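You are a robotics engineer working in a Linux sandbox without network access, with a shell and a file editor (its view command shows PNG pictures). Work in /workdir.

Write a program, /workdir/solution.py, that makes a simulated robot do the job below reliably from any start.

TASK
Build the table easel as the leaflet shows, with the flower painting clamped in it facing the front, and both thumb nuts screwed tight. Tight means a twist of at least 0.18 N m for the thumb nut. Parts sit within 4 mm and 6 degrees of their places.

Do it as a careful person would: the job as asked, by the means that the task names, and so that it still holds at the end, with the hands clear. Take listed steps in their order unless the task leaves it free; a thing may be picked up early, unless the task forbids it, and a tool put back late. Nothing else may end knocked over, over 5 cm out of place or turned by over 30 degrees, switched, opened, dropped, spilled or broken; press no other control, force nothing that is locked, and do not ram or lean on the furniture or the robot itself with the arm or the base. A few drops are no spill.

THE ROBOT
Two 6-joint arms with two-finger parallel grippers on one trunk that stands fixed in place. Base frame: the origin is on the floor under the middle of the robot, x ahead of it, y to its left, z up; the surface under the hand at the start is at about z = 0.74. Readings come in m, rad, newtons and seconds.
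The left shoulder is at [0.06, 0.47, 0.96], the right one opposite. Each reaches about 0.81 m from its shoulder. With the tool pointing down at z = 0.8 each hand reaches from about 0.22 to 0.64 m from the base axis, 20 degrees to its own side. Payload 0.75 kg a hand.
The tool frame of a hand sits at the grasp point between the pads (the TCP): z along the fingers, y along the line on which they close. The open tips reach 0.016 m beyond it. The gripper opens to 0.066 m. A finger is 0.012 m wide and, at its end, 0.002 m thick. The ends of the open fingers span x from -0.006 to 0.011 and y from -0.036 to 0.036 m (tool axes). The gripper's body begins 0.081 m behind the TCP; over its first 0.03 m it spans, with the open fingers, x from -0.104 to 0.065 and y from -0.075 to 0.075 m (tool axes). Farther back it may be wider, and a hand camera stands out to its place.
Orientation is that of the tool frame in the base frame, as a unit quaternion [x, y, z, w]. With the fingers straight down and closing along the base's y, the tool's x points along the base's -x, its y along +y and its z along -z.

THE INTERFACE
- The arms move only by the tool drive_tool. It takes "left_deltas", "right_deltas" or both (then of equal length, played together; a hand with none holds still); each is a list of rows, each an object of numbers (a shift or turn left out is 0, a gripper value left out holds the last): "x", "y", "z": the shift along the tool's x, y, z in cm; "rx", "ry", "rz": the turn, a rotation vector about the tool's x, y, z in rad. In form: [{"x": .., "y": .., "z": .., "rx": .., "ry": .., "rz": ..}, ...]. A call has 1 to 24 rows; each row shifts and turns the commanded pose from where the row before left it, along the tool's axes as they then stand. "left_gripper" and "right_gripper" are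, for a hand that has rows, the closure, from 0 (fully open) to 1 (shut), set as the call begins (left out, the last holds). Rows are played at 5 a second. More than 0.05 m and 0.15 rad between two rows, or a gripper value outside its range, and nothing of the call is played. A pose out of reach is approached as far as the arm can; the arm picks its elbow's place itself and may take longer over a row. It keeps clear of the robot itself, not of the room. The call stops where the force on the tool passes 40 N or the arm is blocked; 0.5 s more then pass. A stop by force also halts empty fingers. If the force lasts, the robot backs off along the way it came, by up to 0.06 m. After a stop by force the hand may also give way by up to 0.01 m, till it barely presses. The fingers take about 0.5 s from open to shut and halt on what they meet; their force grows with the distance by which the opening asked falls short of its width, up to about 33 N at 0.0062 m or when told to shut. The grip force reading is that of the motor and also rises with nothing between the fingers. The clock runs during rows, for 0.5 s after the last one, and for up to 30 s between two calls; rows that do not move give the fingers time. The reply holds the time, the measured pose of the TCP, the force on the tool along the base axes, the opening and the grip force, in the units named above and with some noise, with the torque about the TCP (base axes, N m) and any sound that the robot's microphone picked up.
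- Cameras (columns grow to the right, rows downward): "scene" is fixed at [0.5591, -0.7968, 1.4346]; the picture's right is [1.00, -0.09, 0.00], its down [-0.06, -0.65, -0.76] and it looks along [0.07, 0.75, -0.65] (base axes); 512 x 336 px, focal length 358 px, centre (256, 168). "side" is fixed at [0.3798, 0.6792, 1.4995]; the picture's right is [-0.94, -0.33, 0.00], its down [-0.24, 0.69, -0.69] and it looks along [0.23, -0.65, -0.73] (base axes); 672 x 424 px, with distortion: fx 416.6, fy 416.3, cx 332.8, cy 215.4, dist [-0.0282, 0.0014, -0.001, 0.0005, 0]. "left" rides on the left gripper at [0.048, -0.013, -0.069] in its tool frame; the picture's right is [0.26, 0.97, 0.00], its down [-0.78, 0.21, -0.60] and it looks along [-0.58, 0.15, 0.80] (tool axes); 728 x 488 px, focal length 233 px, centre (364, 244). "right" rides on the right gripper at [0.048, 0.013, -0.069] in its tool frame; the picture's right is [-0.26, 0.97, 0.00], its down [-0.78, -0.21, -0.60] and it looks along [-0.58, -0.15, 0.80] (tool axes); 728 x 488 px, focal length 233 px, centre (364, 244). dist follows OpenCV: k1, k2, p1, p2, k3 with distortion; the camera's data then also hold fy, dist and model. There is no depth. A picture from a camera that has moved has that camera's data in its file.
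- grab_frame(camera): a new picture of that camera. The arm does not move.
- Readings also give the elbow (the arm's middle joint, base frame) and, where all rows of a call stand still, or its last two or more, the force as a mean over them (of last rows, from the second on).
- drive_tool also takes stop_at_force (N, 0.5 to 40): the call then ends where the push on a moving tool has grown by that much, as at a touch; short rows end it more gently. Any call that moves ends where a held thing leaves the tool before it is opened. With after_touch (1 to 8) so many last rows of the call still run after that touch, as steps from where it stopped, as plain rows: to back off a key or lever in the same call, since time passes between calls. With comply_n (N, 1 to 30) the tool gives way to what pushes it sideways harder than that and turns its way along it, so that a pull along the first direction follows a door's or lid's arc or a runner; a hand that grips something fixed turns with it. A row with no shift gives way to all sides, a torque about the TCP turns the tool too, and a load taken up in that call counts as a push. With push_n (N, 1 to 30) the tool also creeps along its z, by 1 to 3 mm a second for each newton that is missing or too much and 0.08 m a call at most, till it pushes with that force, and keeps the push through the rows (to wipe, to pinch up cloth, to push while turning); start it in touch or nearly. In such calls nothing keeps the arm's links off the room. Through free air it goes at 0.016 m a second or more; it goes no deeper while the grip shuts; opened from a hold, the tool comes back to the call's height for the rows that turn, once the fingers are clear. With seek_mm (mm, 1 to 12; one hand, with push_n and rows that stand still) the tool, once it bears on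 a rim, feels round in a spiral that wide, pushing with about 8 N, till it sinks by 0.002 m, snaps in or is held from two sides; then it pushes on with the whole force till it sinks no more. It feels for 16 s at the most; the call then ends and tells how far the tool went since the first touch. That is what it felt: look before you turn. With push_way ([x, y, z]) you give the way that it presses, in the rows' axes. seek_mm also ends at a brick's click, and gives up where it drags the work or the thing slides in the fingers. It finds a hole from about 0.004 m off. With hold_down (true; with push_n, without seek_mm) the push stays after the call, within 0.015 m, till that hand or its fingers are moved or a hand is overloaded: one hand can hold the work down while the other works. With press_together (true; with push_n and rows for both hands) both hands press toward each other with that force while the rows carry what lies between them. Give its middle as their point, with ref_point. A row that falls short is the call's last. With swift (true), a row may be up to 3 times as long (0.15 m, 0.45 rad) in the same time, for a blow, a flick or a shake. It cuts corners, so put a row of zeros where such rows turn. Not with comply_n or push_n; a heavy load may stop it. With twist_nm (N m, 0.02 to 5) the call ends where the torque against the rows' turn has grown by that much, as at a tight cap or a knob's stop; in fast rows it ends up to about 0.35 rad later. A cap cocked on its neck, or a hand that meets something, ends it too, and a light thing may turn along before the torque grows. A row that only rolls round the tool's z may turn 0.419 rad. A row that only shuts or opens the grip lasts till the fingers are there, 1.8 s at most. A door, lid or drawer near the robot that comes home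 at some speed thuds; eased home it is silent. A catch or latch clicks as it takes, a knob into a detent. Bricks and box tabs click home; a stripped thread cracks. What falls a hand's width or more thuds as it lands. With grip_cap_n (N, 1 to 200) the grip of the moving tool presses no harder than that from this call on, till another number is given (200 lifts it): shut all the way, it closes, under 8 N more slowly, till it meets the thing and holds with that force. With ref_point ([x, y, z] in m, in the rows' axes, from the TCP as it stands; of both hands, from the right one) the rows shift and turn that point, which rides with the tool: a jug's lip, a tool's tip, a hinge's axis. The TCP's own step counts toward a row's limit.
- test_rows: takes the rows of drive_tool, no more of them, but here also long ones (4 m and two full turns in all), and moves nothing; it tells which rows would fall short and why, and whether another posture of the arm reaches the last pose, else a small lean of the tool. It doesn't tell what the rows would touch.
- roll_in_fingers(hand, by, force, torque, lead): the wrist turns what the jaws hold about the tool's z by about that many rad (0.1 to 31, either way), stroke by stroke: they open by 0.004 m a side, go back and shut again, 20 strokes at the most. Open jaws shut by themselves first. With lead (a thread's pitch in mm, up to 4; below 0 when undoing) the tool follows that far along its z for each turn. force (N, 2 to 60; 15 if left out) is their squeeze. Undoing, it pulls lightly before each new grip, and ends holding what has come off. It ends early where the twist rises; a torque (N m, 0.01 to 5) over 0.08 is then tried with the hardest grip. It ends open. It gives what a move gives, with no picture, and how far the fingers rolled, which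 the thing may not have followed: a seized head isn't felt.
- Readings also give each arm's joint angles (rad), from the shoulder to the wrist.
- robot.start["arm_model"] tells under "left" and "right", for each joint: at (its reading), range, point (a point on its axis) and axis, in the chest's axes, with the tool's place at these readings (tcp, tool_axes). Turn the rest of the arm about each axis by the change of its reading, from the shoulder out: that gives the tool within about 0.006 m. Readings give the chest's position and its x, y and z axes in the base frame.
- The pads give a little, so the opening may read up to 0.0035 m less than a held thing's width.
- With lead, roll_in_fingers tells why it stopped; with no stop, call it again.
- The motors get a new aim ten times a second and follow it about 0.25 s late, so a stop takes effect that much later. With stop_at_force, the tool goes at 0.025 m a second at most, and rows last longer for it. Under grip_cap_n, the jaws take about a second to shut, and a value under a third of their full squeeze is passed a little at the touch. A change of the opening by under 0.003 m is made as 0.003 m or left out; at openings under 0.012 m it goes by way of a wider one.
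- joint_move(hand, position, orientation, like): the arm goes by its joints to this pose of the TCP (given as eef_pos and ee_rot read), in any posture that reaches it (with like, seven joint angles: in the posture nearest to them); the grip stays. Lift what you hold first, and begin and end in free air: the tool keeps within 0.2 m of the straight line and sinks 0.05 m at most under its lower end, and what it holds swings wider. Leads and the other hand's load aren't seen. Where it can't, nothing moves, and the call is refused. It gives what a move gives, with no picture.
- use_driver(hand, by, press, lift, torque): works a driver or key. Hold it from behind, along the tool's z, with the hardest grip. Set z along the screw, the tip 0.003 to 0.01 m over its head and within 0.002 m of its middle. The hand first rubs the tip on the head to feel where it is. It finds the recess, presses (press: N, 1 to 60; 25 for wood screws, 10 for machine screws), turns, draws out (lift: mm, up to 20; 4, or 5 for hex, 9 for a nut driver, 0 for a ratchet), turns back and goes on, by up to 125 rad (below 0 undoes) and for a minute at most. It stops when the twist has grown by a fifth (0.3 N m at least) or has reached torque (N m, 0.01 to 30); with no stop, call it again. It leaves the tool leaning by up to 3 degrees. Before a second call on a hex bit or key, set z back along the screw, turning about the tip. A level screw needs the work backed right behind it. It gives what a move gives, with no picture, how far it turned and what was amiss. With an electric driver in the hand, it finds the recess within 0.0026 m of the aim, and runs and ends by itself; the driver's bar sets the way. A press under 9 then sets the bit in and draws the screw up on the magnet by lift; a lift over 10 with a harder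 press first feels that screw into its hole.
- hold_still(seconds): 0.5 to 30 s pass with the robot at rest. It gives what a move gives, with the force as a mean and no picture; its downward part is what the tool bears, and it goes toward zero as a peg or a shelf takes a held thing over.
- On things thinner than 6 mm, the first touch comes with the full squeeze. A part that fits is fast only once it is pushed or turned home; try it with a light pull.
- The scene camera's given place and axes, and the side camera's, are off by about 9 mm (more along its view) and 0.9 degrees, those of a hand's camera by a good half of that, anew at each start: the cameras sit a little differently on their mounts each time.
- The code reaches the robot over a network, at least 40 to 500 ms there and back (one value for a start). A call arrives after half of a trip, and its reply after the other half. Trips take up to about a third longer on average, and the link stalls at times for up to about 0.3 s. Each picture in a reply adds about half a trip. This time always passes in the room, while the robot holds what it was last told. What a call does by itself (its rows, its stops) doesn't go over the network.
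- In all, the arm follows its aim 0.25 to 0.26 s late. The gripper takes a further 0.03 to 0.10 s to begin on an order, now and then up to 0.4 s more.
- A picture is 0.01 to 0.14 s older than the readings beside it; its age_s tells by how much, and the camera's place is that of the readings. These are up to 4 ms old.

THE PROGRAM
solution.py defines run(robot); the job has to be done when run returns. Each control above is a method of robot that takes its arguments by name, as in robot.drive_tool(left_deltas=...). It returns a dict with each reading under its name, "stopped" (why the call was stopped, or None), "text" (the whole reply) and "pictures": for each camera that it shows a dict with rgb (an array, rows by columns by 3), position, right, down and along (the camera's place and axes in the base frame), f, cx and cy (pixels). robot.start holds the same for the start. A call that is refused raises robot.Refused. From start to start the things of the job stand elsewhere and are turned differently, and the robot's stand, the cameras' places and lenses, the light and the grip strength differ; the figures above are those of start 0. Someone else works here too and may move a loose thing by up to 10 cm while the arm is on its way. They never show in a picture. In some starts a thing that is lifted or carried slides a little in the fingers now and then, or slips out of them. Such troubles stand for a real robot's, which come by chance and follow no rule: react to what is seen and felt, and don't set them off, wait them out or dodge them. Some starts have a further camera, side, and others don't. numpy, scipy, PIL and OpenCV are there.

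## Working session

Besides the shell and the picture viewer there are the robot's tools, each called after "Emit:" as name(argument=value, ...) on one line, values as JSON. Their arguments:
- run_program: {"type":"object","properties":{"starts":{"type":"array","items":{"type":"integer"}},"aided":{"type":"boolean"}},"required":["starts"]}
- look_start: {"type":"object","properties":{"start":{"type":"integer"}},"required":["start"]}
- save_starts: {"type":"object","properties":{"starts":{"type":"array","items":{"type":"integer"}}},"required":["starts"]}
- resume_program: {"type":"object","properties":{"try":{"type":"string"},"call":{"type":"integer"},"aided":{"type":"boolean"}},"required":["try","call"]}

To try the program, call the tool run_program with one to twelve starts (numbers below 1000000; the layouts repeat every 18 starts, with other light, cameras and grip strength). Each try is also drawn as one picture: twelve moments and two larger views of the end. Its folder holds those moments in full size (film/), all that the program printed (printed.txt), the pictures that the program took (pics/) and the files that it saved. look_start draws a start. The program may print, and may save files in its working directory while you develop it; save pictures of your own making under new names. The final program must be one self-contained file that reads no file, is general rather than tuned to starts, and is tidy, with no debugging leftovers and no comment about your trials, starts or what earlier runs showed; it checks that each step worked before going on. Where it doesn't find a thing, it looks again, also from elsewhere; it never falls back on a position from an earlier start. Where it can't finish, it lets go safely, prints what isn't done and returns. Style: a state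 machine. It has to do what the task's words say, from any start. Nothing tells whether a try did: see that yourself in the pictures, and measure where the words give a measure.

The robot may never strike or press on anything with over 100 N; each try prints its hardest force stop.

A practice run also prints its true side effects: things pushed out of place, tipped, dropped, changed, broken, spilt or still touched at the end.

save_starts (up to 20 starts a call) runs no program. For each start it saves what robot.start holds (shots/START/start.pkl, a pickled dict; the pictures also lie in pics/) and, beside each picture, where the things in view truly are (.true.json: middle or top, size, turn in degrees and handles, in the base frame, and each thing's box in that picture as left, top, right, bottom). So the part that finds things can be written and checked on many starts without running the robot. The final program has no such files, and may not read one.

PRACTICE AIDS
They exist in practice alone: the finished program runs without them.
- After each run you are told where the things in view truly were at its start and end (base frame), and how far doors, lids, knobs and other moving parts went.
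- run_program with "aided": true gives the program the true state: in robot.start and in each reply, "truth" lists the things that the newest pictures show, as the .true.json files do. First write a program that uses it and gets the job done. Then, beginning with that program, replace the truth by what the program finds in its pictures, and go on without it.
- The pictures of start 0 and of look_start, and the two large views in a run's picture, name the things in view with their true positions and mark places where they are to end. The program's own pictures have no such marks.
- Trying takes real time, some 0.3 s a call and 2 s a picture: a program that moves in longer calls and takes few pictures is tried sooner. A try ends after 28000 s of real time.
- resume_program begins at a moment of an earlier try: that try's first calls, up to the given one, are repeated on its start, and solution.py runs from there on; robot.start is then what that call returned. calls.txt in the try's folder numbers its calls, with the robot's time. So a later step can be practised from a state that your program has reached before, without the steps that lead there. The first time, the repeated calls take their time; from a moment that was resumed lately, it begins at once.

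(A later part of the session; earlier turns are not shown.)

```bash
cd /workdir && cat src/e_arm.py
```

```text
# ---------------------------------------------------------------- the arms

class Trouble(Exception):
    """A step did not work; the text says what was seen."""


def finger_shape(side):
    tip = [(x, y, 15.95) for x in (-1.23, 8.54) for y in (-0.08, 1.8)]
    wedge = tip + [(-17.8, 4.5, -30), (-17.8, 14, -30), (17.7, 3.6, -30), (17.7, 21.9, -30)]
    root = [(x, y, z) for z, xs, ys in ((-22, (-15, 17), (2.5, 21)), (-36, (-21, 31), (3, 27)),
                                        (-58, (-27, 37), (3, 29)), (-76, (-20, 28), (0, 28))) for x in xs for y in ys]
    return Shape([Solid(np.array(wedge) * [1, side, 1], BLACK), Solid(np.array(root) * [1, side, 1], BLACK, False)])


def balls(*groups):
    """Rows of (x, y, z, radius) in metres from groups of (xs, ys, zs, radius) in mm."""
    return np.array([(x, y, z, r) for xs, ys, zs, r in groups for x in xs for y in ys for z in zs]) * MM


FINGERS = {side: finger_shape(side) for side in (-1, 1)}
HOUSING = Shape([Solid([(a, b, c) for a in x for b in y for c in z], BLACK, False) for x, y, z in (
    ((-20, 27), (-75, 75), (-100, -76)), ((-36, 25), (-30, 30), (-230, -100)), ((-106, -20), (-22, 22), (-130, -88)),
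    ((27, 65), (-26, 26), (-88, -70)))])
FINGER_BALLS = balls(((-0.5, 3.7, 8), (1.2,), (14.6,), 1.4), ((-2, 3.5, 8.5), (2.8,), (9,), 2.3),
                     ((-3.5, 3, 8.5), (4.7,), (1,), 3.4), ((-6, 2, 9), (7,), (-8,), 4.8),
                     ((-8, 1, 10), (9.5,), (-19,), 6.4), ((-11, 2, 15), (13,), (-31,), 9),
                     ((-13, 5, 23), (15,), (-46,), 12), ((-13, 5, 22), (15,), (-64,), 13))
HOUSING_BALLS = balls(((-7, 14), (-62, -37, -12, 12, 37, 62), (-88,), 15), ((-8,), (-15, 15), (-117,), 28),
                      ((-86, -60), (-6, 6), (-109,), 24), ((36, 54), (-15, 15), (-79,), 13),
                      ((0,), (0,), (-160, -200), 42))
FURNITURE = [Body('the robot', Shape([box((-300, 205), (-650, 650), (0, 840))]), np.eye(4))]
JERK = np.array([0.07, 0.09, 0.11, 0.13, 0.12, 0.14]) * DEG
SUBSETS = [np.flatnonzero([n >> j & 1 for j in range(6)]) for n in range(1, 64)]
FULL_OPENING = 66 * MM


class Lead:
    """How far the aim must lead the joints so that they move, learnt on the way by a Kalman filter.

    The state is the skew between the commanded and the read frame, the sag under weight, the play, and a local rest.
    """

    SKEW, SAG, PLAY, LOCAL = slice(0, 6), slice(6, 12), slice(12, 18), slice(18, 24)

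    def __init__(self, chain, q):
        self.chain = chain
        play = np.array([0.26, 0.64, 0.38, 0.14, 0.13, 0.28])
        self.x = np.r_[np.zeros(6), 0, 1.3, 1.2, 5, 3, 0, play, np.zeros(6)] * DEG
        self.doubt = np.diag(np.r_[np.zeros(6), 0, 0.3, 0.5, 1.5, 2, 0, 0.04 + 0.1 * play, np.zeros(6)] * DEG) ** 2
        self.restart(q)
        self.learn(q, np.zeros(6), -self.joints(q, 0), np.full(6, True), 0.6 * self.x[self.PLAY])

    def restart(self, q):
        """The aim has been set anew to about where the tool is."""
        self.centre, self.x[self.SKEW] = pose(self.chain.tool(q)[:3, 3]), 0
        self.doubt[self.SKEW] = self.doubt[:, self.SKEW] = 0
        self.doubt[self.SKEW, self.SKEW] = np.diag(np.repeat([7, 1], 3) * UNITS) ** 2

    def levers(self, q):
        elbow, wrist, _ = self.chain.joints(q)
        middles = (wrist + self.chain.tool(q)[:3, 3]) / 2, (elbow + wrist) / 2, (self.chain.shoulder + elbow) / 2
        masses = [1, 1, 1, 1, 1, 1], [0, 0.7, 0.7, 0, 0, 0], [0, 0.8, 0, 0, 0, 0]
        return sum(self.chain.jacobian(q, middle)[2] * mass for middle, mass in zip(middles, masses))

    def joints(self, q, way):
        return self.levers(q) * self.x[self.SAG] + way * self.x[self.PLAY] + self.x[self.LOCAL]

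    def aim(self, q, way):
        return nudged(self.centre, self.x[self.SKEW]) @ inv(self.centre) @ self.chain.tool(q + self.joints(q, way))

    def age(self, travel):
        keep = np.ones(24)
        keep[self.LOCAL] = np.exp(-travel / 0.6)
        noise = np.r_[np.repeat([0.1, 0.01], 3) * UNITS, np.zeros(12),
                      np.sqrt(0.04 ** 2 + 0.15 ** 2 * (1 - keep[self.LOCAL] ** 2)) * DEG]
        self.x, self.doubt = self.x * keep, self.doubt * np.outer(keep, keep) + np.diag(noise ** 2)

    def learn(self, q, way, short, which, noise=JERK):
        """Some joints, on their way, stopped short of q."""
        H = np.c_[np.linalg.inv(self.chain.jacobian(q, self.centre[:3, 3])), np.diag(self.levers(q)), np.diag(way),
                  np.eye(6)][which]
        gain = self.doubt @ H.T @ np.linalg.inv(H @ self.doubt @ H.T + np.diag(1.3 * noise[which]) ** 2)
        self.x, self.doubt = self.x + gain @ short[which], self.doubt - gain @ H @ self.doubt


class Arm:
    """One arm in true joint angles q: the readings plus the offsets that calibration finds."""

    def __init__(self, side, robot, world):
        start = robot.start
        self.side, self.robot, self.world, self.other = side, robot, world, None
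        self.chain = Chain(start['arm_model'][side], np.array(start['chest position']))
        self.offset, self.gain = np.zeros(6), np.ones(3)
        self.given_mount = self.mount = inv(self.read_pose(start)) @ camera_pose(start['pictures'][side])
        self.lens = View(start['pictures'][side], np.eye(4), self.gain)
        self.held = self.grip = self.span = None
        self.claim = []  # joint angles that this arm is about to pass through
        self.read(start)
        self.aim, self.asked = self.read_pose(start), self.opening
        self.lead = Lead(self.chain, self.reading)

    def read_pose(self, reply):
        return pose(reply[self.side + '_eef_pos'], Rotation.from_quat(reply[self.side + '_ee_rot']).as_matrix())

    def read(self, reply):
        self.reading = self.chain.solve(self.read_pose(reply))[0]
        self.time, self.opening = reply['time_s'], reply[self.side + '_opening']
        self.force, self.torque = (np.array(reply[self.side + k]) for k in ('_wrist_force', '_wrist_torque'))
        if self.held:
            self.held.T = self.T @ self.grip

    @property
    def q(self):
        return self.reading + self.offset

    @property
    def T(self):
        return self.chain.tool(self.q)

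    def hold(self, body):
        self.span = self.span if body is self.held else self.opening
        self.held, self.grip = body, body and inv(self.T) @ body.T

    def gripper(self, T):
        fingers = [Body('finger', FINGERS[s], T @ pose(s * Y * self.opening / 2)) for s in (-1, 1)]
        return fingers + [Body('housing', HOUSING, T)]

    def view(self):
        view = View(self.robot.grab_frame(camera=self.side)['pictures'][self.side], self.T @ self.mount, self.gain)
        view.riders, view.others = self.gripper(inv(self.mount))[:2], self.other.gripper(self.other.T)
        view.reading, view.arm = self.reading, self
        return view

    # ---- moving

    def send(self, aims, **options):
        """Play poses as rows. Says whether all were played."""
        rows = []
        for T in aims:
            step = inv(self.aim) @ T
            shift, spin = step[:3, 3], rotvec(step[:3, :3])
            count = int(max(norm(shift) / 0.048, norm(spin) / 0.145)) + 1
            for k in range(count):
                row = np.r_[100 * shift @ rot(spin * k / count), spin] / count
                rows.append(dict(zip(('x', 'y', 'z', 'rx', 'ry', 'rz'), map(float, row))))
            self.aim = T
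        options[self.side + '_gripper'] = float(np.clip(1 - self.asked / FULL_OPENING, 0, 1))
        for k in range(0, len(rows), 24):
            reply = self.robot.drive_tool(**{self.side + '_deltas': rows[k:k + 24]}, **options)
            self.read(reply)
            self.other.read(reply)
            self.halt = reply['stopped'] or next((key for key in reply if 'out of reach' in key), None)
            if self.halt:
                self.aim = self.read_pose(reply)
                self.lead.restart(self.reading)
            if self.held and self.opening < 0.6 * self.span:
                raise Trouble(f'the {self.held.name} has left the fingers')
            if self.halt:
                return False
        return True

    def follow(self, path, free=True, ease=True, wait=0, **options):
        """After some rows' wait, go through joint angles, a row each, and end with the aim eased back into the play."""
        path = np.vstack([self.q, path]) - self.offset
        steps = np.diff(path, axis=0)
        ways = np.where(np.abs(steps) > 1e-5, np.sign(steps), 0)
        self.lead.age(np.abs(steps).sum(0).max())
        aims = [self.lead.aim(q, way) for q, way in zip(path[1:], ways)]
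        aims += aims[-1:] * min(len(aims), 2) + [self.lead.aim(path[-1], ways[-1] / 2)] * ease
        if not self.send([self.aim] * wait + aims, **options):
            return False
        short, last = path[-1] - self.reading, steps[-2:].sum(0)
        steady = (ways[-1] != 0) & ((last * ways[-1] > 0.3 * DEG) | (len(steps) == 1))
        stuck = (short * ways[-1] > 0.7 * np.abs(last)) * ways[-1] * 0.1 * DEG
        self.lesson = path[-1], ways[-1], np.clip(short + stuck, -1.5 * DEG, 1.5 * DEG), steady
        if free:
            self.lead.learn(*self.lesson)
        return True

    def straight(self, A, B, step=10 * MM, pivot=None):
        """Joint angles along the straight way from pose A to pose B, or None where some are out of reach."""
        frame = pose(A[:3, 3] if pivot is None else pivot)
        d = gap(B @ inv(A) @ frame, frame)
        count = int(max(norm(d[:3]) / step, norm(d[3:]) * 0.15 / step)) + 1
        path, margin = self.chain.solve(np.array([nudged(frame, d * k / count) @ inv(frame) @ A
                                                  for k in range(count + 1)]))
        fair = margin[1:].min() > min(margin[0], 0) - 0.06 and np.abs(np.diff(path, axis=0)).max() < 1.0
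        return path[1:] if fair else None

    def slide(self, goal, step=10 * MM, free=True, pivot=None, **options):
        path = self.straight(self.T, goal, step, pivot)
        if path is None:
            raise Trouble(f'the {self.side} arm cannot reach along a straight way')
        return self.follow(path, free, **options)

    def settle(self, goal, within=(1.0, 1.0), frame=None, tries=6, free=True):
        """Bring the tool to goal, judged at a frame that rides on it, moving only the joints that help."""
        frame = goal if frame is None else frame
        weigh = np.kron(np.eye(2), frame[:3, :3].T) / (np.repeat(within, 6 // len(within)) * UNITS)[:, None]
        for left in range(tries, -1, -1):
            now = self.T @ inv(goal) @ frame
            error = weigh @ gap(frame, now)
            if norm(error) < 1 or not left:
                return norm(error) < 1
            J, best = weigh @ self.chain.jacobian(self.q, now[:3, 3]), (np.inf, None)
            for joints in SUBSETS:
                A, step = J[:, joints], np.zeros(6)
                step[joints] = np.linalg.solve(A.T @ A + np.eye(len(joints)) * 30, A.T @ error)
                cost = norm(error - J @ step) ** 2 + 0.5 * np.sum((A * JERK[joints]) ** 2)
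                if cost < best[0] and np.abs(step[joints]).min() > 0.03 * DEG:
                    best = cost, step
            if best[1] is None or not self.follow([self.q + best[1]], free):
                return False

    def set_jaws(self, opening, rows=3, **options):
        self.asked = opening
        return self.send([self.aim] * rows, **options)

    # ---- keeping clear

    def bulk(self, Q, opening=None, load=True):
        """Balls that fill the hand, the forearm and the load at joint angles Q: centres, radii."""
        half = (self.opening if opening is None else opening) / 2
        parts = [HOUSING_BALLS] + [(FINGER_BALLS + [0, half, 0, 0]) * [1, s, 1, 1] for s in (-1, 1)]
        if self.held and load:
            points = apply(self.grip, self.held.shape.hull)
            parts.append(np.c_[points, np.full(len(points), 1 * MM)])
        parts, T = np.vstack(parts), self.chain.tool(Q)
        elbow, wrist, _ = self.chain.joints(Q)
        forearm = wrist[:, None] + np.linspace(0.15, 1, 7)[:, None] * (elbow - wrist)[:, None]
        hand = parts[:, :3] @ T[:, :3, :3].transpose(0, 2, 1) + T[:, None, :3, 3]
        return np.concatenate([hand, forearm], axis=1), np.r_[parts[:, 3], np.full(7, 38 * MM)]

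    def clearance(self, Q, opening=None, ignore=(), load=True, other=True, enough=30 * MM):
        """For each row of joint angles the least distance to anything known, up to enough."""
        centres, radii = self.bulk(np.atleast_2d(Q), opening, load)
        radii = np.broadcast_to(radii, centres.shape[:2])
        least = np.minimum(centres[..., 2] - radii - TABLE_Z, enough)
        for body in self.world.known() + FURNITURE:
            if body is not self.held and body not in ignore:
                local = apply(inv(body.T), centres)
                near = np.maximum(body.shape.low - local, local - body.shape.high).max(-1) - radii < least
                least[near] = np.minimum(least[near], body.shape.distance(local[near]) - radii[near])
        if other:
            theirs, sizes = self.other.bulk(np.array([self.other.q, *self.other.claim]), load=False)
            theirs, sizes = np.vstack(theirs[:, sizes > 4 * MM]), np.tile(sizes[sizes > 4 * MM], len(theirs))
            near = np.maximum(theirs.min(0) - centres, centres - theirs.max(0)).max(-1) < 0.13
            apart = (cdist(centres[near], theirs) - sizes).min(1) - radii[near]
            least[near] = np.minimum(least[near], apart - 10 * MM)
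        return least.min(1)

    def between(self, a, b, step):
        """Joint angles from a to b (b included), so close that nothing on the hand moves over step at a time."""
        count = int(norm((b - a) * [0.6, 0.6, 0.45, 0.25, 0.28, 0.14]) / step) + 1
        return a + np.linspace(0, 1, count + 1)[1:, None] * (b - a)

    def route(self, goal, room=18 * MM):
        """Corners of a way in joint angles that keeps room from everything but near its ends, or None."""
        start, dice = self.q, np.random.default_rng(1)
        ends = np.array([start, goal])
        tight, places = np.minimum(self.clearance(ends) - 1 * MM, room), self.chain.tool(ends)

        def free(a, b):
            Q = self.between(a, b, 12 * MM)
            away = cdist(self.chain.tool(Q)[:, :3, 3], places[:, :3, 3])
            return np.all(self.clearance(Q, enough=room) >= np.minimum((tight + 0.15 * away).min(1), room) - 1e-6)

        if free(start, goal):
            return [goal]
        trees = [[[start]], [[goal]]]
        for attempt in range(160):
            mine, theirs = trees[attempt % 2], trees[1 - attempt % 2]
            way = mine[0 if attempt < 12 else dice.integers(len(mine))]
            T = self.chain.tool(way[-1])
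            inward = unit((self.chain.shoulder - T[:3, 3]) * [1, 1, 0])
            weights = dice.random(3) ** 2 if attempt > 3 else np.array([1, 0.3 * (attempt // 2), 0.3])
            shift = (0.04 + 0.14 * dice.random()) * unit(weights @ [Z, -T[:3, 2], inward])
            q, margin = self.chain.solve(nudged(T, np.r_[shift, dice.normal(size=3) * 0.004 * attempt]))
            if attempt > 20 and dice.random() < 0.4:
                q, margin = way[-1] + dice.random() * (theirs[0][0] - way[-1]) * (dice.random(6) < 0.5), 1
            if margin > 0 and free(way[-1], q):
                mine.append(way + [q])
                for rest in sorted(theirs, key=lambda w: norm(w[-1] - q))[:3]:
                    if free(q, rest[-1]):
                        corners = (mine[-1] + rest[::-1])[::1 if attempt % 2 == 0 else -1]
                        for k in range(len(corners) - 2, 0, -1):
                            if free(corners[k - 1], corners[k + 1]):
                                del corners[k]
                        return corners[1:]
        return None

    def travel(self, goal, corners=None):
        """Go to joint angles by a free way, easing in and out at its corners."""
        corners = corners or self.route(goal)
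        if corners is None:
            raise Trouble(f'the {self.side} arm finds no free way')
        path = []
        for a, b in zip([self.q] + corners, corners):
            count = len(self.between(a, b, (22 if self.held else 32) * MM)) + 2
            speed = np.minimum(np.minimum(np.arange(count) + 1, count - np.arange(count)), 3)
            path.extend(a + (np.cumsum(speed) / speed.sum())[:, None] * (b - a))
        if not self.follow(path):
            raise Trouble(f'the {self.side} arm was stopped on its way: {self.halt}')
```

```bash
cd /workdir && cat src/f_parts.py src/g_search.py
```

```text
# ---------------------------------------------------------------- the kit (mm; x to the back, y to the left, z up)

SPAN = 60  # from the easel's middle to each upright


def slotted(x, half_length, z, hole, middle=0):
    """A bar along y with a rectangular hole for each upright."""
    near, far = max(x[0], middle - hole[0]), middle + hole[0]
    inner, outer = SPAN - hole[1], SPAN + hole[1]
    sides = [box(part, (-half_length, half_length), z) for part in ((x[0], near), (far, x[1])) if part[0] < part[1]]
    return sides + [box((near, far), y, z) for y in ((-half_length, -outer), (-inner, inner), (outer, half_length))]


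BASE = Shape([box((-75, 65), (-100, 100), (0, 21))] + slotted((-20, 20), 100, (21, 51), (7.15, 11.15)))
UPRIGHT = Shape([stack([(0, 5.2, 9.2), (3, 7, 11), (225.3, 7, 11), (232, 3.6, 7.5)]),
                 rod([(232, 2.8), (253.5, 2.8), (255, 1.6)], STEEL),
                 rod([(-7.02, 2.9), (7.02, 2.9)], HOLE, (0, 67), axis=0)])
PIN = Shape([rod([(0, 1.5), (2.5, 2.6), (18, 2.6)], STEEL), rod([(18, 6.5), (32.4, 6.5), (34, 5.3)], RED)], 0.5 * MM)
LEDGE = Shape(slotted((-33, 18), 105, (0, 14), (7.45, 11.45)) + slotted((-6, 18), 105, (14, 26), (7.45, 11.45))
              + [box((-33, -24.5), (-105, 105), (14, 26))])
PAINTING = Shape([box((-7.5, 7.5), (-85, 85), (0, 120), WHITE)])
CLAMP = Shape(slotted((-33, 18), 83, (6, 18), (7.4, 11.4)) + slotted((-5.8, 18), 83, (0, 6), (7.4, 11.4))
              + [box((-33, -28.2), (-83, 83), (0, 6))])
RAIL = Shape([box((-11, 11), (-83, 83), (0, 14))]
             + [rod([(-0.02, 3.3), (14.02, 3.3)], HOLE, (0, s * SPAN)) for s in (-1, 1)])
NUT = Shape([rod([(0, 12.7), (1.5, 14.3), (14.3, 14.3), (17, 11.7)], KNOB, sides=32)], 0.5 * MM)
UPRIGHT_BOARD = Shape([box((-100, 100), (-140, 140), (0, 8), BOARD), box((-85, -45), (25, 135), (8, 28))]
                      + [box((-15, 95), (y - 5, y + 5), (8, 16)) for y in (-70, 90)])
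RAIL_BOARD = Shape([box((-122, 122), (-115, 115), (0, 8), BOARD)]
                   + [box((x - 4, x + 4), (y - 8, y + 8), (8, 26)) for x in (92.5, 117.5) for y in (-60, 60)])
IN_HOLDER = pose(np.array([105, 0, 8]) * MM)  # the painting on the rail board

FLAT, ON_FRONT, ON_SIDE, OVERTURNED = np.eye(4), turn(Y, np.pi / 2), turn(X, np.pi / 2), turn(Y, np.pi)


def spins(count):
    return [turn(Z, 2 * np.pi * k / count) for k in range(count)]


def grips(points, closing, width, middle=0, axis=1):
    """Places for the fingers; one is the poorer the farther it lies from the middle of the part's long axis."""
    return [(point, closing, width, abs(point[axis] - middle) / 60) for point in points]


class Fit:
    """How a part goes home, in mm.

    Short of home by way it is clear of everything, at mouth it must be within gate of its line, and once it is depth
    farther in it is guided. The hand's aim may lead it by push. It cannot be pushed farther than to seat.
    """

    def __init__(self, way, mouth, depth, gate, push, seat=0):
        self.way, self.mouth, self.depth, self.gate, self.push = np.array([way, mouth, depth, gate, push]) * MM
        self.seat = seat * MM


class Part(Body):
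    """A thing of the job: what it looks like, how it can lie, where it can be held and which turns leave it alike.

    Once built it sits on a side of the easel, still out from home, and twisted by one of those turns.
    """

    def __init__(self, name, shape, material, rests, grips=(), alike=spins(1), fit=None):
        super().__init__(name, shape)
        self.material, self.rests, self.grips, self.alike = material, rests, grips, np.array(alike)
        self.halves = 1 if shape is RAIL else 2
        self.fit, self.built, self.side, self.out, self.twist = fit, False, 0, 0.0, np.eye(4)
        self.play = (0.2, 0.2, 0.2, 0.3, 0.3, 0.5) if shape is UPRIGHT else (0.7, 0.7, 0.7, 1, 1, 0.7)


class World:
    def __init__(self):
        self.base = Part('base', BASE, WOOD, [FLAT], grips([(0, y, 38) for y in (-84, -35, 0, 35, 84)], X, 40))
        self.boards = [Part('upright board', UPRIGHT_BOARD, BOARD, [FLAT]),
                       Part('rail board', RAIL_BOARD, BOARD, [FLAT])]
        holds = [hold for closing, width in ((Y, 22), (X, 14))
                 for hold in grips([(0, 0, z) for z in (110, 130, 150, 170)], closing, width, 120, 2)]
        self.uprights = [Part('upright', UPRIGHT, WOOD, [ON_FRONT, ON_SIDE], holds, spins(2), Fit(43.5, 43.5, 5, 1.6, 12))
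                         for _ in range(2)]
        self.pins = [Part('stop pin', PIN, RED, [ON_FRONT, FLAT, OVERTURNED], grips([(0, 0, 27)], Y, 13), spins(36),
                          Fit(18, 18, 3, 1.2, 3)) for _ in range(2)]
        holds = grips([(-7.5, y, 14) for y in (-92, -84, 0, 84, 92)], X, 51)
        self.ledge = Part('ledge', LEDGE, WOOD, [FLAT], holds, fit=Fit(181.5, 158.5, 8, 2.5, 8))
        holds = grips([(0, y, 105) for y in (0, 25, -25, 78, -78)], X, 15)
        self.painting = Part('painting', PAINTING, WHITE, [FLAT], holds, fit=Fit(12, 12, 4, 2.0, 5))
        holds = grips([(-7.5, y, 11) for y in range(-75, 76, 15)], X, 51)
        self.clamp = Part('clamp', CLAMP, WOOD, [FLAT], holds, fit=Fit(53.5, 30.5, 8, 2.5, 8))
        holds = grips([(0, y, 10) for y in range(-75, 76, 15)], X, 22)
        self.rail = Part('head rail', RAIL, WOOD, [FLAT], holds, spins(2), Fit(23, 23, 4, 1.3, 6))
        self.nuts = [Part('thumb nut', NUT, KNOB, [FLAT, OVERTURNED, ON_FRONT], grips([(0, 0, 11)], Y, 28.4), spins(36),
                          Fit(9, 9, 1, 1.2, 3, seat=6.2)) for _ in range(2)]
        self.parts = [self.base, *self.boards, self.painting, self.ledge, self.clamp, *self.uprights, self.rail,
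                      *self.pins, *self.nuts]

    def easel(self):
        return [self.base] + [p for p in self.parts if p.built]

    def rebuild(self):
        """Put the built parts where the base's pose says."""
        for part in sorted(self.easel()[1:], key=lambda p: p not in self.uprights):
            part.T = None if self.base.T is None else self.place(part, part.side, part.out) @ part.twist

    def easel_slacks(self, doubt, unsure=None):
        """The easel may shift on the table, and each built part has a little play in its place."""
        base, easel = self.base, self.easel()
        flat = pose([*base.T[:2, 3], TABLE_Z], about(2, heading(base.T[:3, 0])))
        slacks = [Slack(easel, (2 * doubt, 2 * doubt, 1.5, 0.3, 0.3, doubt), anchor=flat)]
        for part in easel[1:]:
            play = (1.5, 1.5, 5, 2, 2, 2) if part is unsure else part.play
            home = self.place(part, part.side, part.out) @ part.twist
            slacks.append(Slack([part], play, part.T @ inv(part.twist), home))
        return slacks

    def known(self):
        return [p for p in self.parts if p.T is not None]

    def overlaps(self, part):
        """Whether the part's middle lies within another thing."""
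        return any(p.shape.distance(apply(inv(p.T), [part.middle()]))[0] < -1 * MM
                   for p in self.known() if p is not part)

    def room(self, part, T):
        """The least distance from a part at pose T to the other things."""
        return min((min(p.shape.distance(apply(inv(p.T) @ T, part.shape.hull)).min(),
                        part.shape.distance(apply(inv(T) @ p.T, p.shape.hull)).min())
                    for p in self.known() if p is not part and not p.built), default=1.0)

    def floor(self, points, but):
        """The height of what lies under some points."""
        above = points.mean(0) + 10 * Z
        below = [p for p in self.known() if p is not but and p.T[2, 3] < TABLE_Z + 0.04]
        return max(TABLE_Z, above[2] - cast(below, above, unit(points - above))[0].min())

    def lay(self, part, xy, R):
        """Set a part's pose to rest, turned by R, with its middle over xy."""
        part.T = pose(R=R)
        part.T = shifted(part.T, np.r_[xy, 0] - part.middle())
        long = np.linalg.svd(part.shape.corners - part.shape.corners.mean(0))[2][0]
        line = part.middle() + np.linspace(-0.4, 0.4, 41)[:, None] * (R @ long) * np.ptp(part.shape.corners @ long)
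        floor = TABLE_Z if part is self.base or part in self.boards else self.floor(line, part)
        part.T = shifted(part.T, Z * (floor - part.corners()[:, 2].min()))

    def between_uprights(self, height):
        """The frame midway between the uprights, so many mm above their feet."""
        a, b = sorted((apply(u.T, Z * height * MM) for u in self.uprights), key=lambda p: p @ self.base.T[:3, 1])
        y = unit(b - a)
        x = unit(np.cross(y, sum(u.T[:3, 2] for u in self.uprights)))
        return pose((a + b) / 2, np.column_stack([x, y, np.cross(x, y)]))

    def upright_at(self, side):
        """The pose of the built upright on one side (1 left, -1 right), with its x to the back."""
        T = max((u.T for u in self.uprights if u.built), key=lambda T: side * T[:3, 3] @ self.base.T[:3, 1])
        return T @ turn(Z, np.pi * (T[:3, 0] @ self.base.T[:3, 0] < 0))

    def place(self, part, side, out=0.0):
        """A part's pose when it is still out (in m) short of home on its way in."""
        if part in self.uprights:
            return self.base.T @ pose(np.array([0, side * SPAN, 7.5]) * MM + Z * out)
        if part in self.pins:
            return self.upright_at(side) @ pose(np.array([11, 0, 67]) * MM - X * out, about(1, -np.pi / 2))
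        if part in self.nuts:
            return self.upright_at(side) @ pose(Z * (246 * MM + out))
        if part is self.painting:
            high = out / MM  # it comes from the front, and its foot slides down the uprights into the channel
            back = 1.6 * ramp(high, 3, 9) - 2 * max(high - 19, 0) - 15.5
            return self.between_uprights(87.5 + high) @ pose(X * back * MM, about(1, -2.5 * DEG * ramp(high, 0, 8)))
        return self.between_uprights({self.ledge: 73.5, self.clamp: 201.5, self.rail: 232}[part] + out / MM)


# ---------------------------------------------------------------- finding things

CELL = 2.5 * MM
AREA = np.stack(np.meshgrid(np.arange(0.25, 0.85, CELL), np.arange(-0.65, 0.65, CELL), indexing='ij'), axis=-1)


def ramp(x, zero, one):
    return np.clip((x - zero) / (one - zero), 0, 1)


def likeness(colours, material):
    """From 0 to 1: how much each colour looks like a material."""
    r, g, b = np.moveaxis(colours + 1, -1, 0)
    light, warm, red = (r + g + b) / 3, (r - b) / (r + b), (r - g) / (r + g)
    grey = ramp(np.abs(warm), 0.15, 0.08) * ramp(np.abs(red), 0.12, 0.06)
    brown = ramp(warm, 0.08, 0.16) * ramp(red, 0.3, 0.24) * ramp(red, 0.0, 0.04)
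    if material == WOOD:
        return brown * ramp(light, 62, 85)
    if material == BOARD:
        return brown * (0.6 + 0.4 * ramp(light, 110, 80))
    if material == RED:
        return ramp(red, 0.25, 0.38)
    if material == KNOB:
        return grey * ramp(light, 100, 80)
    return grey * (ramp(light, 135, 165) if material == WHITE else ramp(light, 55, 80))


def cover(view, solids, grow=3):
    """A mask of the pixels that (pose, solid) pairs take up."""
    mask = np.zeros(view.rgb.shape[:2], np.uint8)
    for T, solid in solids:
        pixels, depth = view.project(apply(T, solid.corners))
        if depth.min() > 0:
            cv2.fillConvexPoly(mask, cv2.convexHull(np.clip(pixels, -2e4, 2e4).round().astype(np.int32)), 1)
    return cv2.dilate(mask, np.ones((grow, grow), np.uint8)) > 0


def plan_view(views, material, z, bodies):
    """Over the table at height z: above 0 where the views agree on a material that no known body explains."""
    total, count = np.zeros(AREA.shape[:2]), np.zeros(AREA.shape[:2])
    for view in views:
        alike = (WOOD, BOARD) if material == BOARD else (material,)
        explained = cover(view, [(b.T, s) for b in bodies for s in b.shape.solids if s.material in alike])
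        fingers = cover(view, [(b.T, s) for b in view.grippers() for s in b.shape.solids])
        vote = np.where(explained | fingers, 0, 2.6 * likeness(view.colours(), material) - 1.6)
        pixels, depth = view.project(np.dstack([AREA, np.full(AREA.shape[:2], z)]))
        weight = view.inside(pixels) * (depth > 0.03) / (0.02 + depth ** 2)
        seen = sample(np.dstack([vote, 1 - fingers - 0.5 * (explained & ~fingers)]).astype(np.float32), pixels)
        total, count = total + weight * seen[..., 0], count + weight * seen[..., 1]
    return np.clip(total / (count + 1), -1, 1).astype(np.float32)


def footprint(half, yaw, rim):
    """For the cells about a turned rectangle's middle, how far each lies beyond its sides."""
    steps = np.arange(-int(norm(half + rim) / CELL), int(norm(half + rim) / CELL) + 1) * CELL
    return np.abs(np.stack(np.meshgrid(steps, steps, indexing='ij'), axis=-1) @ about(2, yaw)[:2, :2]) - half


def guesses(part, rest, views, world, near, reach, count=4):
    """Poses at which the part's footprint fills a patch of its colour, the likeliest first."""
    own = np.vstack([apply(rest, s.corners) for s in part.shape.solids if s.material == part.material])
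    lowest, half = apply(rest, part.shape.corners)[:, 2].min(), np.ptp(own, axis=0)[:2] / 2
    offset = (apply(rest, (part.shape.low + part.shape.high) / 2) - (own.min(0) + own.max(0)) / 2)[:2]
    height = 6 * MM + max((own[:, 2].min() + 2 * own[:, 2].max()) / 3, own[:, 2].max() - 10 * MM) - lowest
    height = 8 * MM if part.material == BOARD else height
    others = [p for p in world.known() if p is not part]
    plan = plan_view(views, part.material, TABLE_Z + height, others)
    rim = np.clip(0.6 * half.min(), 5 * MM, 12 * MM)
    yaws = np.arange(0, np.pi, 4 * DEG) if half.max() > 20 * MM else [0]
    scores = []
    for yaw in yaws:
        out = footprint(half, yaw, rim)
        inside, ring = out.max(-1) <= 0, (out.max(-1) > CELL) & (out.max(-1) < rim + CELL)
        ends = ring & (out[..., half.argmax()] > CELL)
        kernel = inside / inside.sum() - 0.5 * ring / ring.sum() - 0.15 * ends / max(ends.sum(), 1)
        scores.append(cv2.filter2D(plan, -1, kernel.astype(np.float32), borderType=cv2.BORDER_CONSTANT))
    score, which = np.max(scores, axis=0), np.argmax(scores, axis=0)
    score[np.linalg.norm(AREA - near[:2], axis=-1) > reach] = -1
    for _ in range(count):
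        cell = np.unravel_index(score.argmax(), score.shape)
        if score[cell] < 0.35:
            return
        upright_round = len(yaws) == 1 and abs(rest[2, 2]) > 0.9
        turns = [0] if upright_round else np.arange(8) * np.pi / 4 if len(yaws) == 1 else np.arange(part.halves) * np.pi
        yield [(AREA[cell] + about(2, yaw)[:2, :2] @ offset, about(2, yaw) @ rest[:3, :3])
               for yaw in yaws[which[cell]] + np.array(turns)]
        score[np.linalg.norm(AREA - AREA[cell], axis=-1) < max(25 * MM, 0.3 * half.max())] = -1


def jitter(views, exact=0):
    """The slack that the arms' readings leave to the cameras; the first few views are taken as exact."""
    return [Slack([view], (0.6, 0.12)) for view in views[exact:]]


def refit(part, views, world, sigma, wide=False, exact=0):
    """Fit one part, within sigma along and about the room's axes. Gives the share of its edges that was found."""
    poses, bodies = [v.T for v in views], world.known()
    if wide:
        hunt(views, Slack([part], sigma, pose(part.middle())), bodies)
    share, points = fit(views, [part], [Slack([part], sigma, pose(part.middle()))] + jitter(views, exact), bodies)[part]
    for view, T in zip(views, poses):
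        view.T = T
    return share


def filled(part, views, world):
    """How much the part's faces, where they should show, have its colour."""
    values = []
    for view in views:
        own = np.vstack([s.corners for s in part.shape.solids if s.material == part.material])
        mix = np.random.default_rng(0).dirichlet(np.full(len(own), 1.5 / len(own)), 150)
        pixels, depth = view.project(apply(part.T, mix @ own * 0.85 + own.mean(0) * 0.15))
        pixels, bodies = pixels[view.inside(pixels) & (depth > 0.02)], world.known() + view.grippers()
        _, _, material, which = cast(bodies, view.T[:3, 3], view.rays(pixels))
        pixels = pixels[(which == bodies.index(part)) & (material == part.material)].round().astype(int)
        values.extend(likeness(view.rgb[pixels[:, 1], pixels[:, 0]] * view.gain, part.material))
    return np.sum(values) / (len(values) + 3)


def judge(part, views, world, sigma=(5, 5, 3, 3, 3, 4)):
    """Fit a part that is about in place in the nearest views. Gives from 0 to 1 how well it then matches them."""
    close = sorted((v for v in views if shows(v, part.middle(), world, part)),
                   key=lambda v: norm(v.T[:3, 3] - part.middle()))[:3]
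    if not close:
        return 0.0
    share = refit(part, close, world, sigma, wide=True)
    return share * min(1, 0.3 + filled(part, close, world))


def search(part, views, world, near=np.array([0.5, 0.0]), reach=1.0):
    """Look for a part in some views and set its pose, None if it is not there. Says whether it was found."""
    best, found = 0.45, None
    for rest in part.rests:
        part.T = None
        for variants in list(guesses(part, rest, views, world, near, reach)):
            if best > 0.85:
                break
            for xy, R in variants:
                world.lay(part, xy, R)
                worth = judge(part, views, world)
                if worth > best and not world.overlaps(part):
                    best, found = worth, part.T
    part.T, part.worth = found, best
    return found is not None


def shows(view, point, world, but=None):
    """Whether a point is in a view and not hidden."""
    pixel, depth = view.project(point)
    bodies = [b for b in world.known() + view.grippers() if b is not but]
    sight = point - view.T[:3, 3]
    return bool(depth > 0.03 and view.inside(pixel, 8)
                and cast(bodies, view.T[:3, 3], unit(sight)[None])[0][0] > norm(sight) - 12 * MM)


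# ---------------------------------------------------------------- calibration

def white_balance(views):
    """Gains that turn the table, the commonest dull colour on it, into a middle grey."""
    points = np.c_[AREA[60:200:3, 60:-60:3].reshape(-1, 2)]
    points, colours = np.c_[points, np.full(len(points), TABLE_Z)], []
    for view in views:
        pixels, depth = view.project(points)
        pixels = pixels[view.inside(pixels) & (depth > 0.05)].round().astype(int)
        colours.extend(view.rgb[pixels[:, 1], pixels[:, 0]].astype(float) + 1)
    colours = np.array(colours)
    colours = colours[colours.mean(1) > 0.55 * np.percentile(colours.mean(1), 75)]
    warm = colours[:, 0] / colours[:, 2]
    return 120 / np.median(colours[warm <= np.percentile(warm, 50)], axis=0)


def fit_mount(arm, views):
    """The camera's pose on the hand and its spread, from the fingers, which stay dark in every picture."""
    view, aloft = copy(views[0]), pose(3 * Z)
    view.__dict__.pop('image', None)
    grey = np.max([v.colours().mean(2) for v in views], axis=0)
    view.rgb, view.gain = np.dstack([np.minimum(grey, 135)] * 3), np.ones(3)
    view.T, view.riders, view.others = aloft @ arm.given_mount, [], []
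    fingers = arm.gripper(aloft)[:2]
    slack = Slack(fingers, (6, 0.7), view.T)
    hunt([view], slack, fingers, blurs=(14, 8, 4, 2))
    shares = fit([view], fingers, [slack], fingers, (12, 8, 5, 3, 2))
    if min(share for share, _ in shares.values()) < 0.6:
        raise Trouble(f'the {arm.side} camera does not show its fingers clearly')
    return inv(fingers[0].T @ pose(Y * arm.opening / 2)) @ view.T, slack.spread


def calibrate(arms, mounts, sightings, base):
    """Joint offsets, camera mounts and the base's pose from sightings (view, camera in the base's frame, spread)."""
    rest = base.T

    def unpack(x):
        for k, arm in enumerate(arms):
            own = x[3 + 12 * k:15 + 12 * k]
            arm.offset, arm.mount = own[:6], mounts[arm][0] @ pose(own[6:9], rot(own[9:]))
        base.T = nudged(rest, np.array([x[0], x[1], 0, 0, 0, x[2]]))

    def weights(spread, floor):
        return np.linalg.inv(np.linalg.cholesky(spread + np.diag(np.repeat(floor, 3) * UNITS) ** 2))

    def errors(x):
        unpack(x)
        out = []
        for k, arm in enumerate(arms):
            out += [arm.offset / (np.array([1.5, 0.5, 0.5, 2.5, 1.5, 1.5]) * DEG),
                    weights(mounts[arm][1], (0.1, 0.02)) @ x[9 + 12 * k:15 + 12 * k]]
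        for view, seen, spread in sightings:
            T = view.arm.chain.tool(view.reading + view.arm.offset) @ view.arm.mount
            out.append(weights(spread, (0.5, 0.1)) @ gap(inv(base.T @ seen) @ T, np.eye(4)))
        return np.concatenate(out)

    start = np.r_[np.zeros(3), np.concatenate([np.r_[arm.offset, np.zeros(6)] for arm in arms])]
    result = least_squares(errors, start, loss='soft_l1', f_scale=2, x_scale=0.01)
    return np.linalg.norm(errors(result.x)[24:].reshape(-1, 6), axis=1)
```

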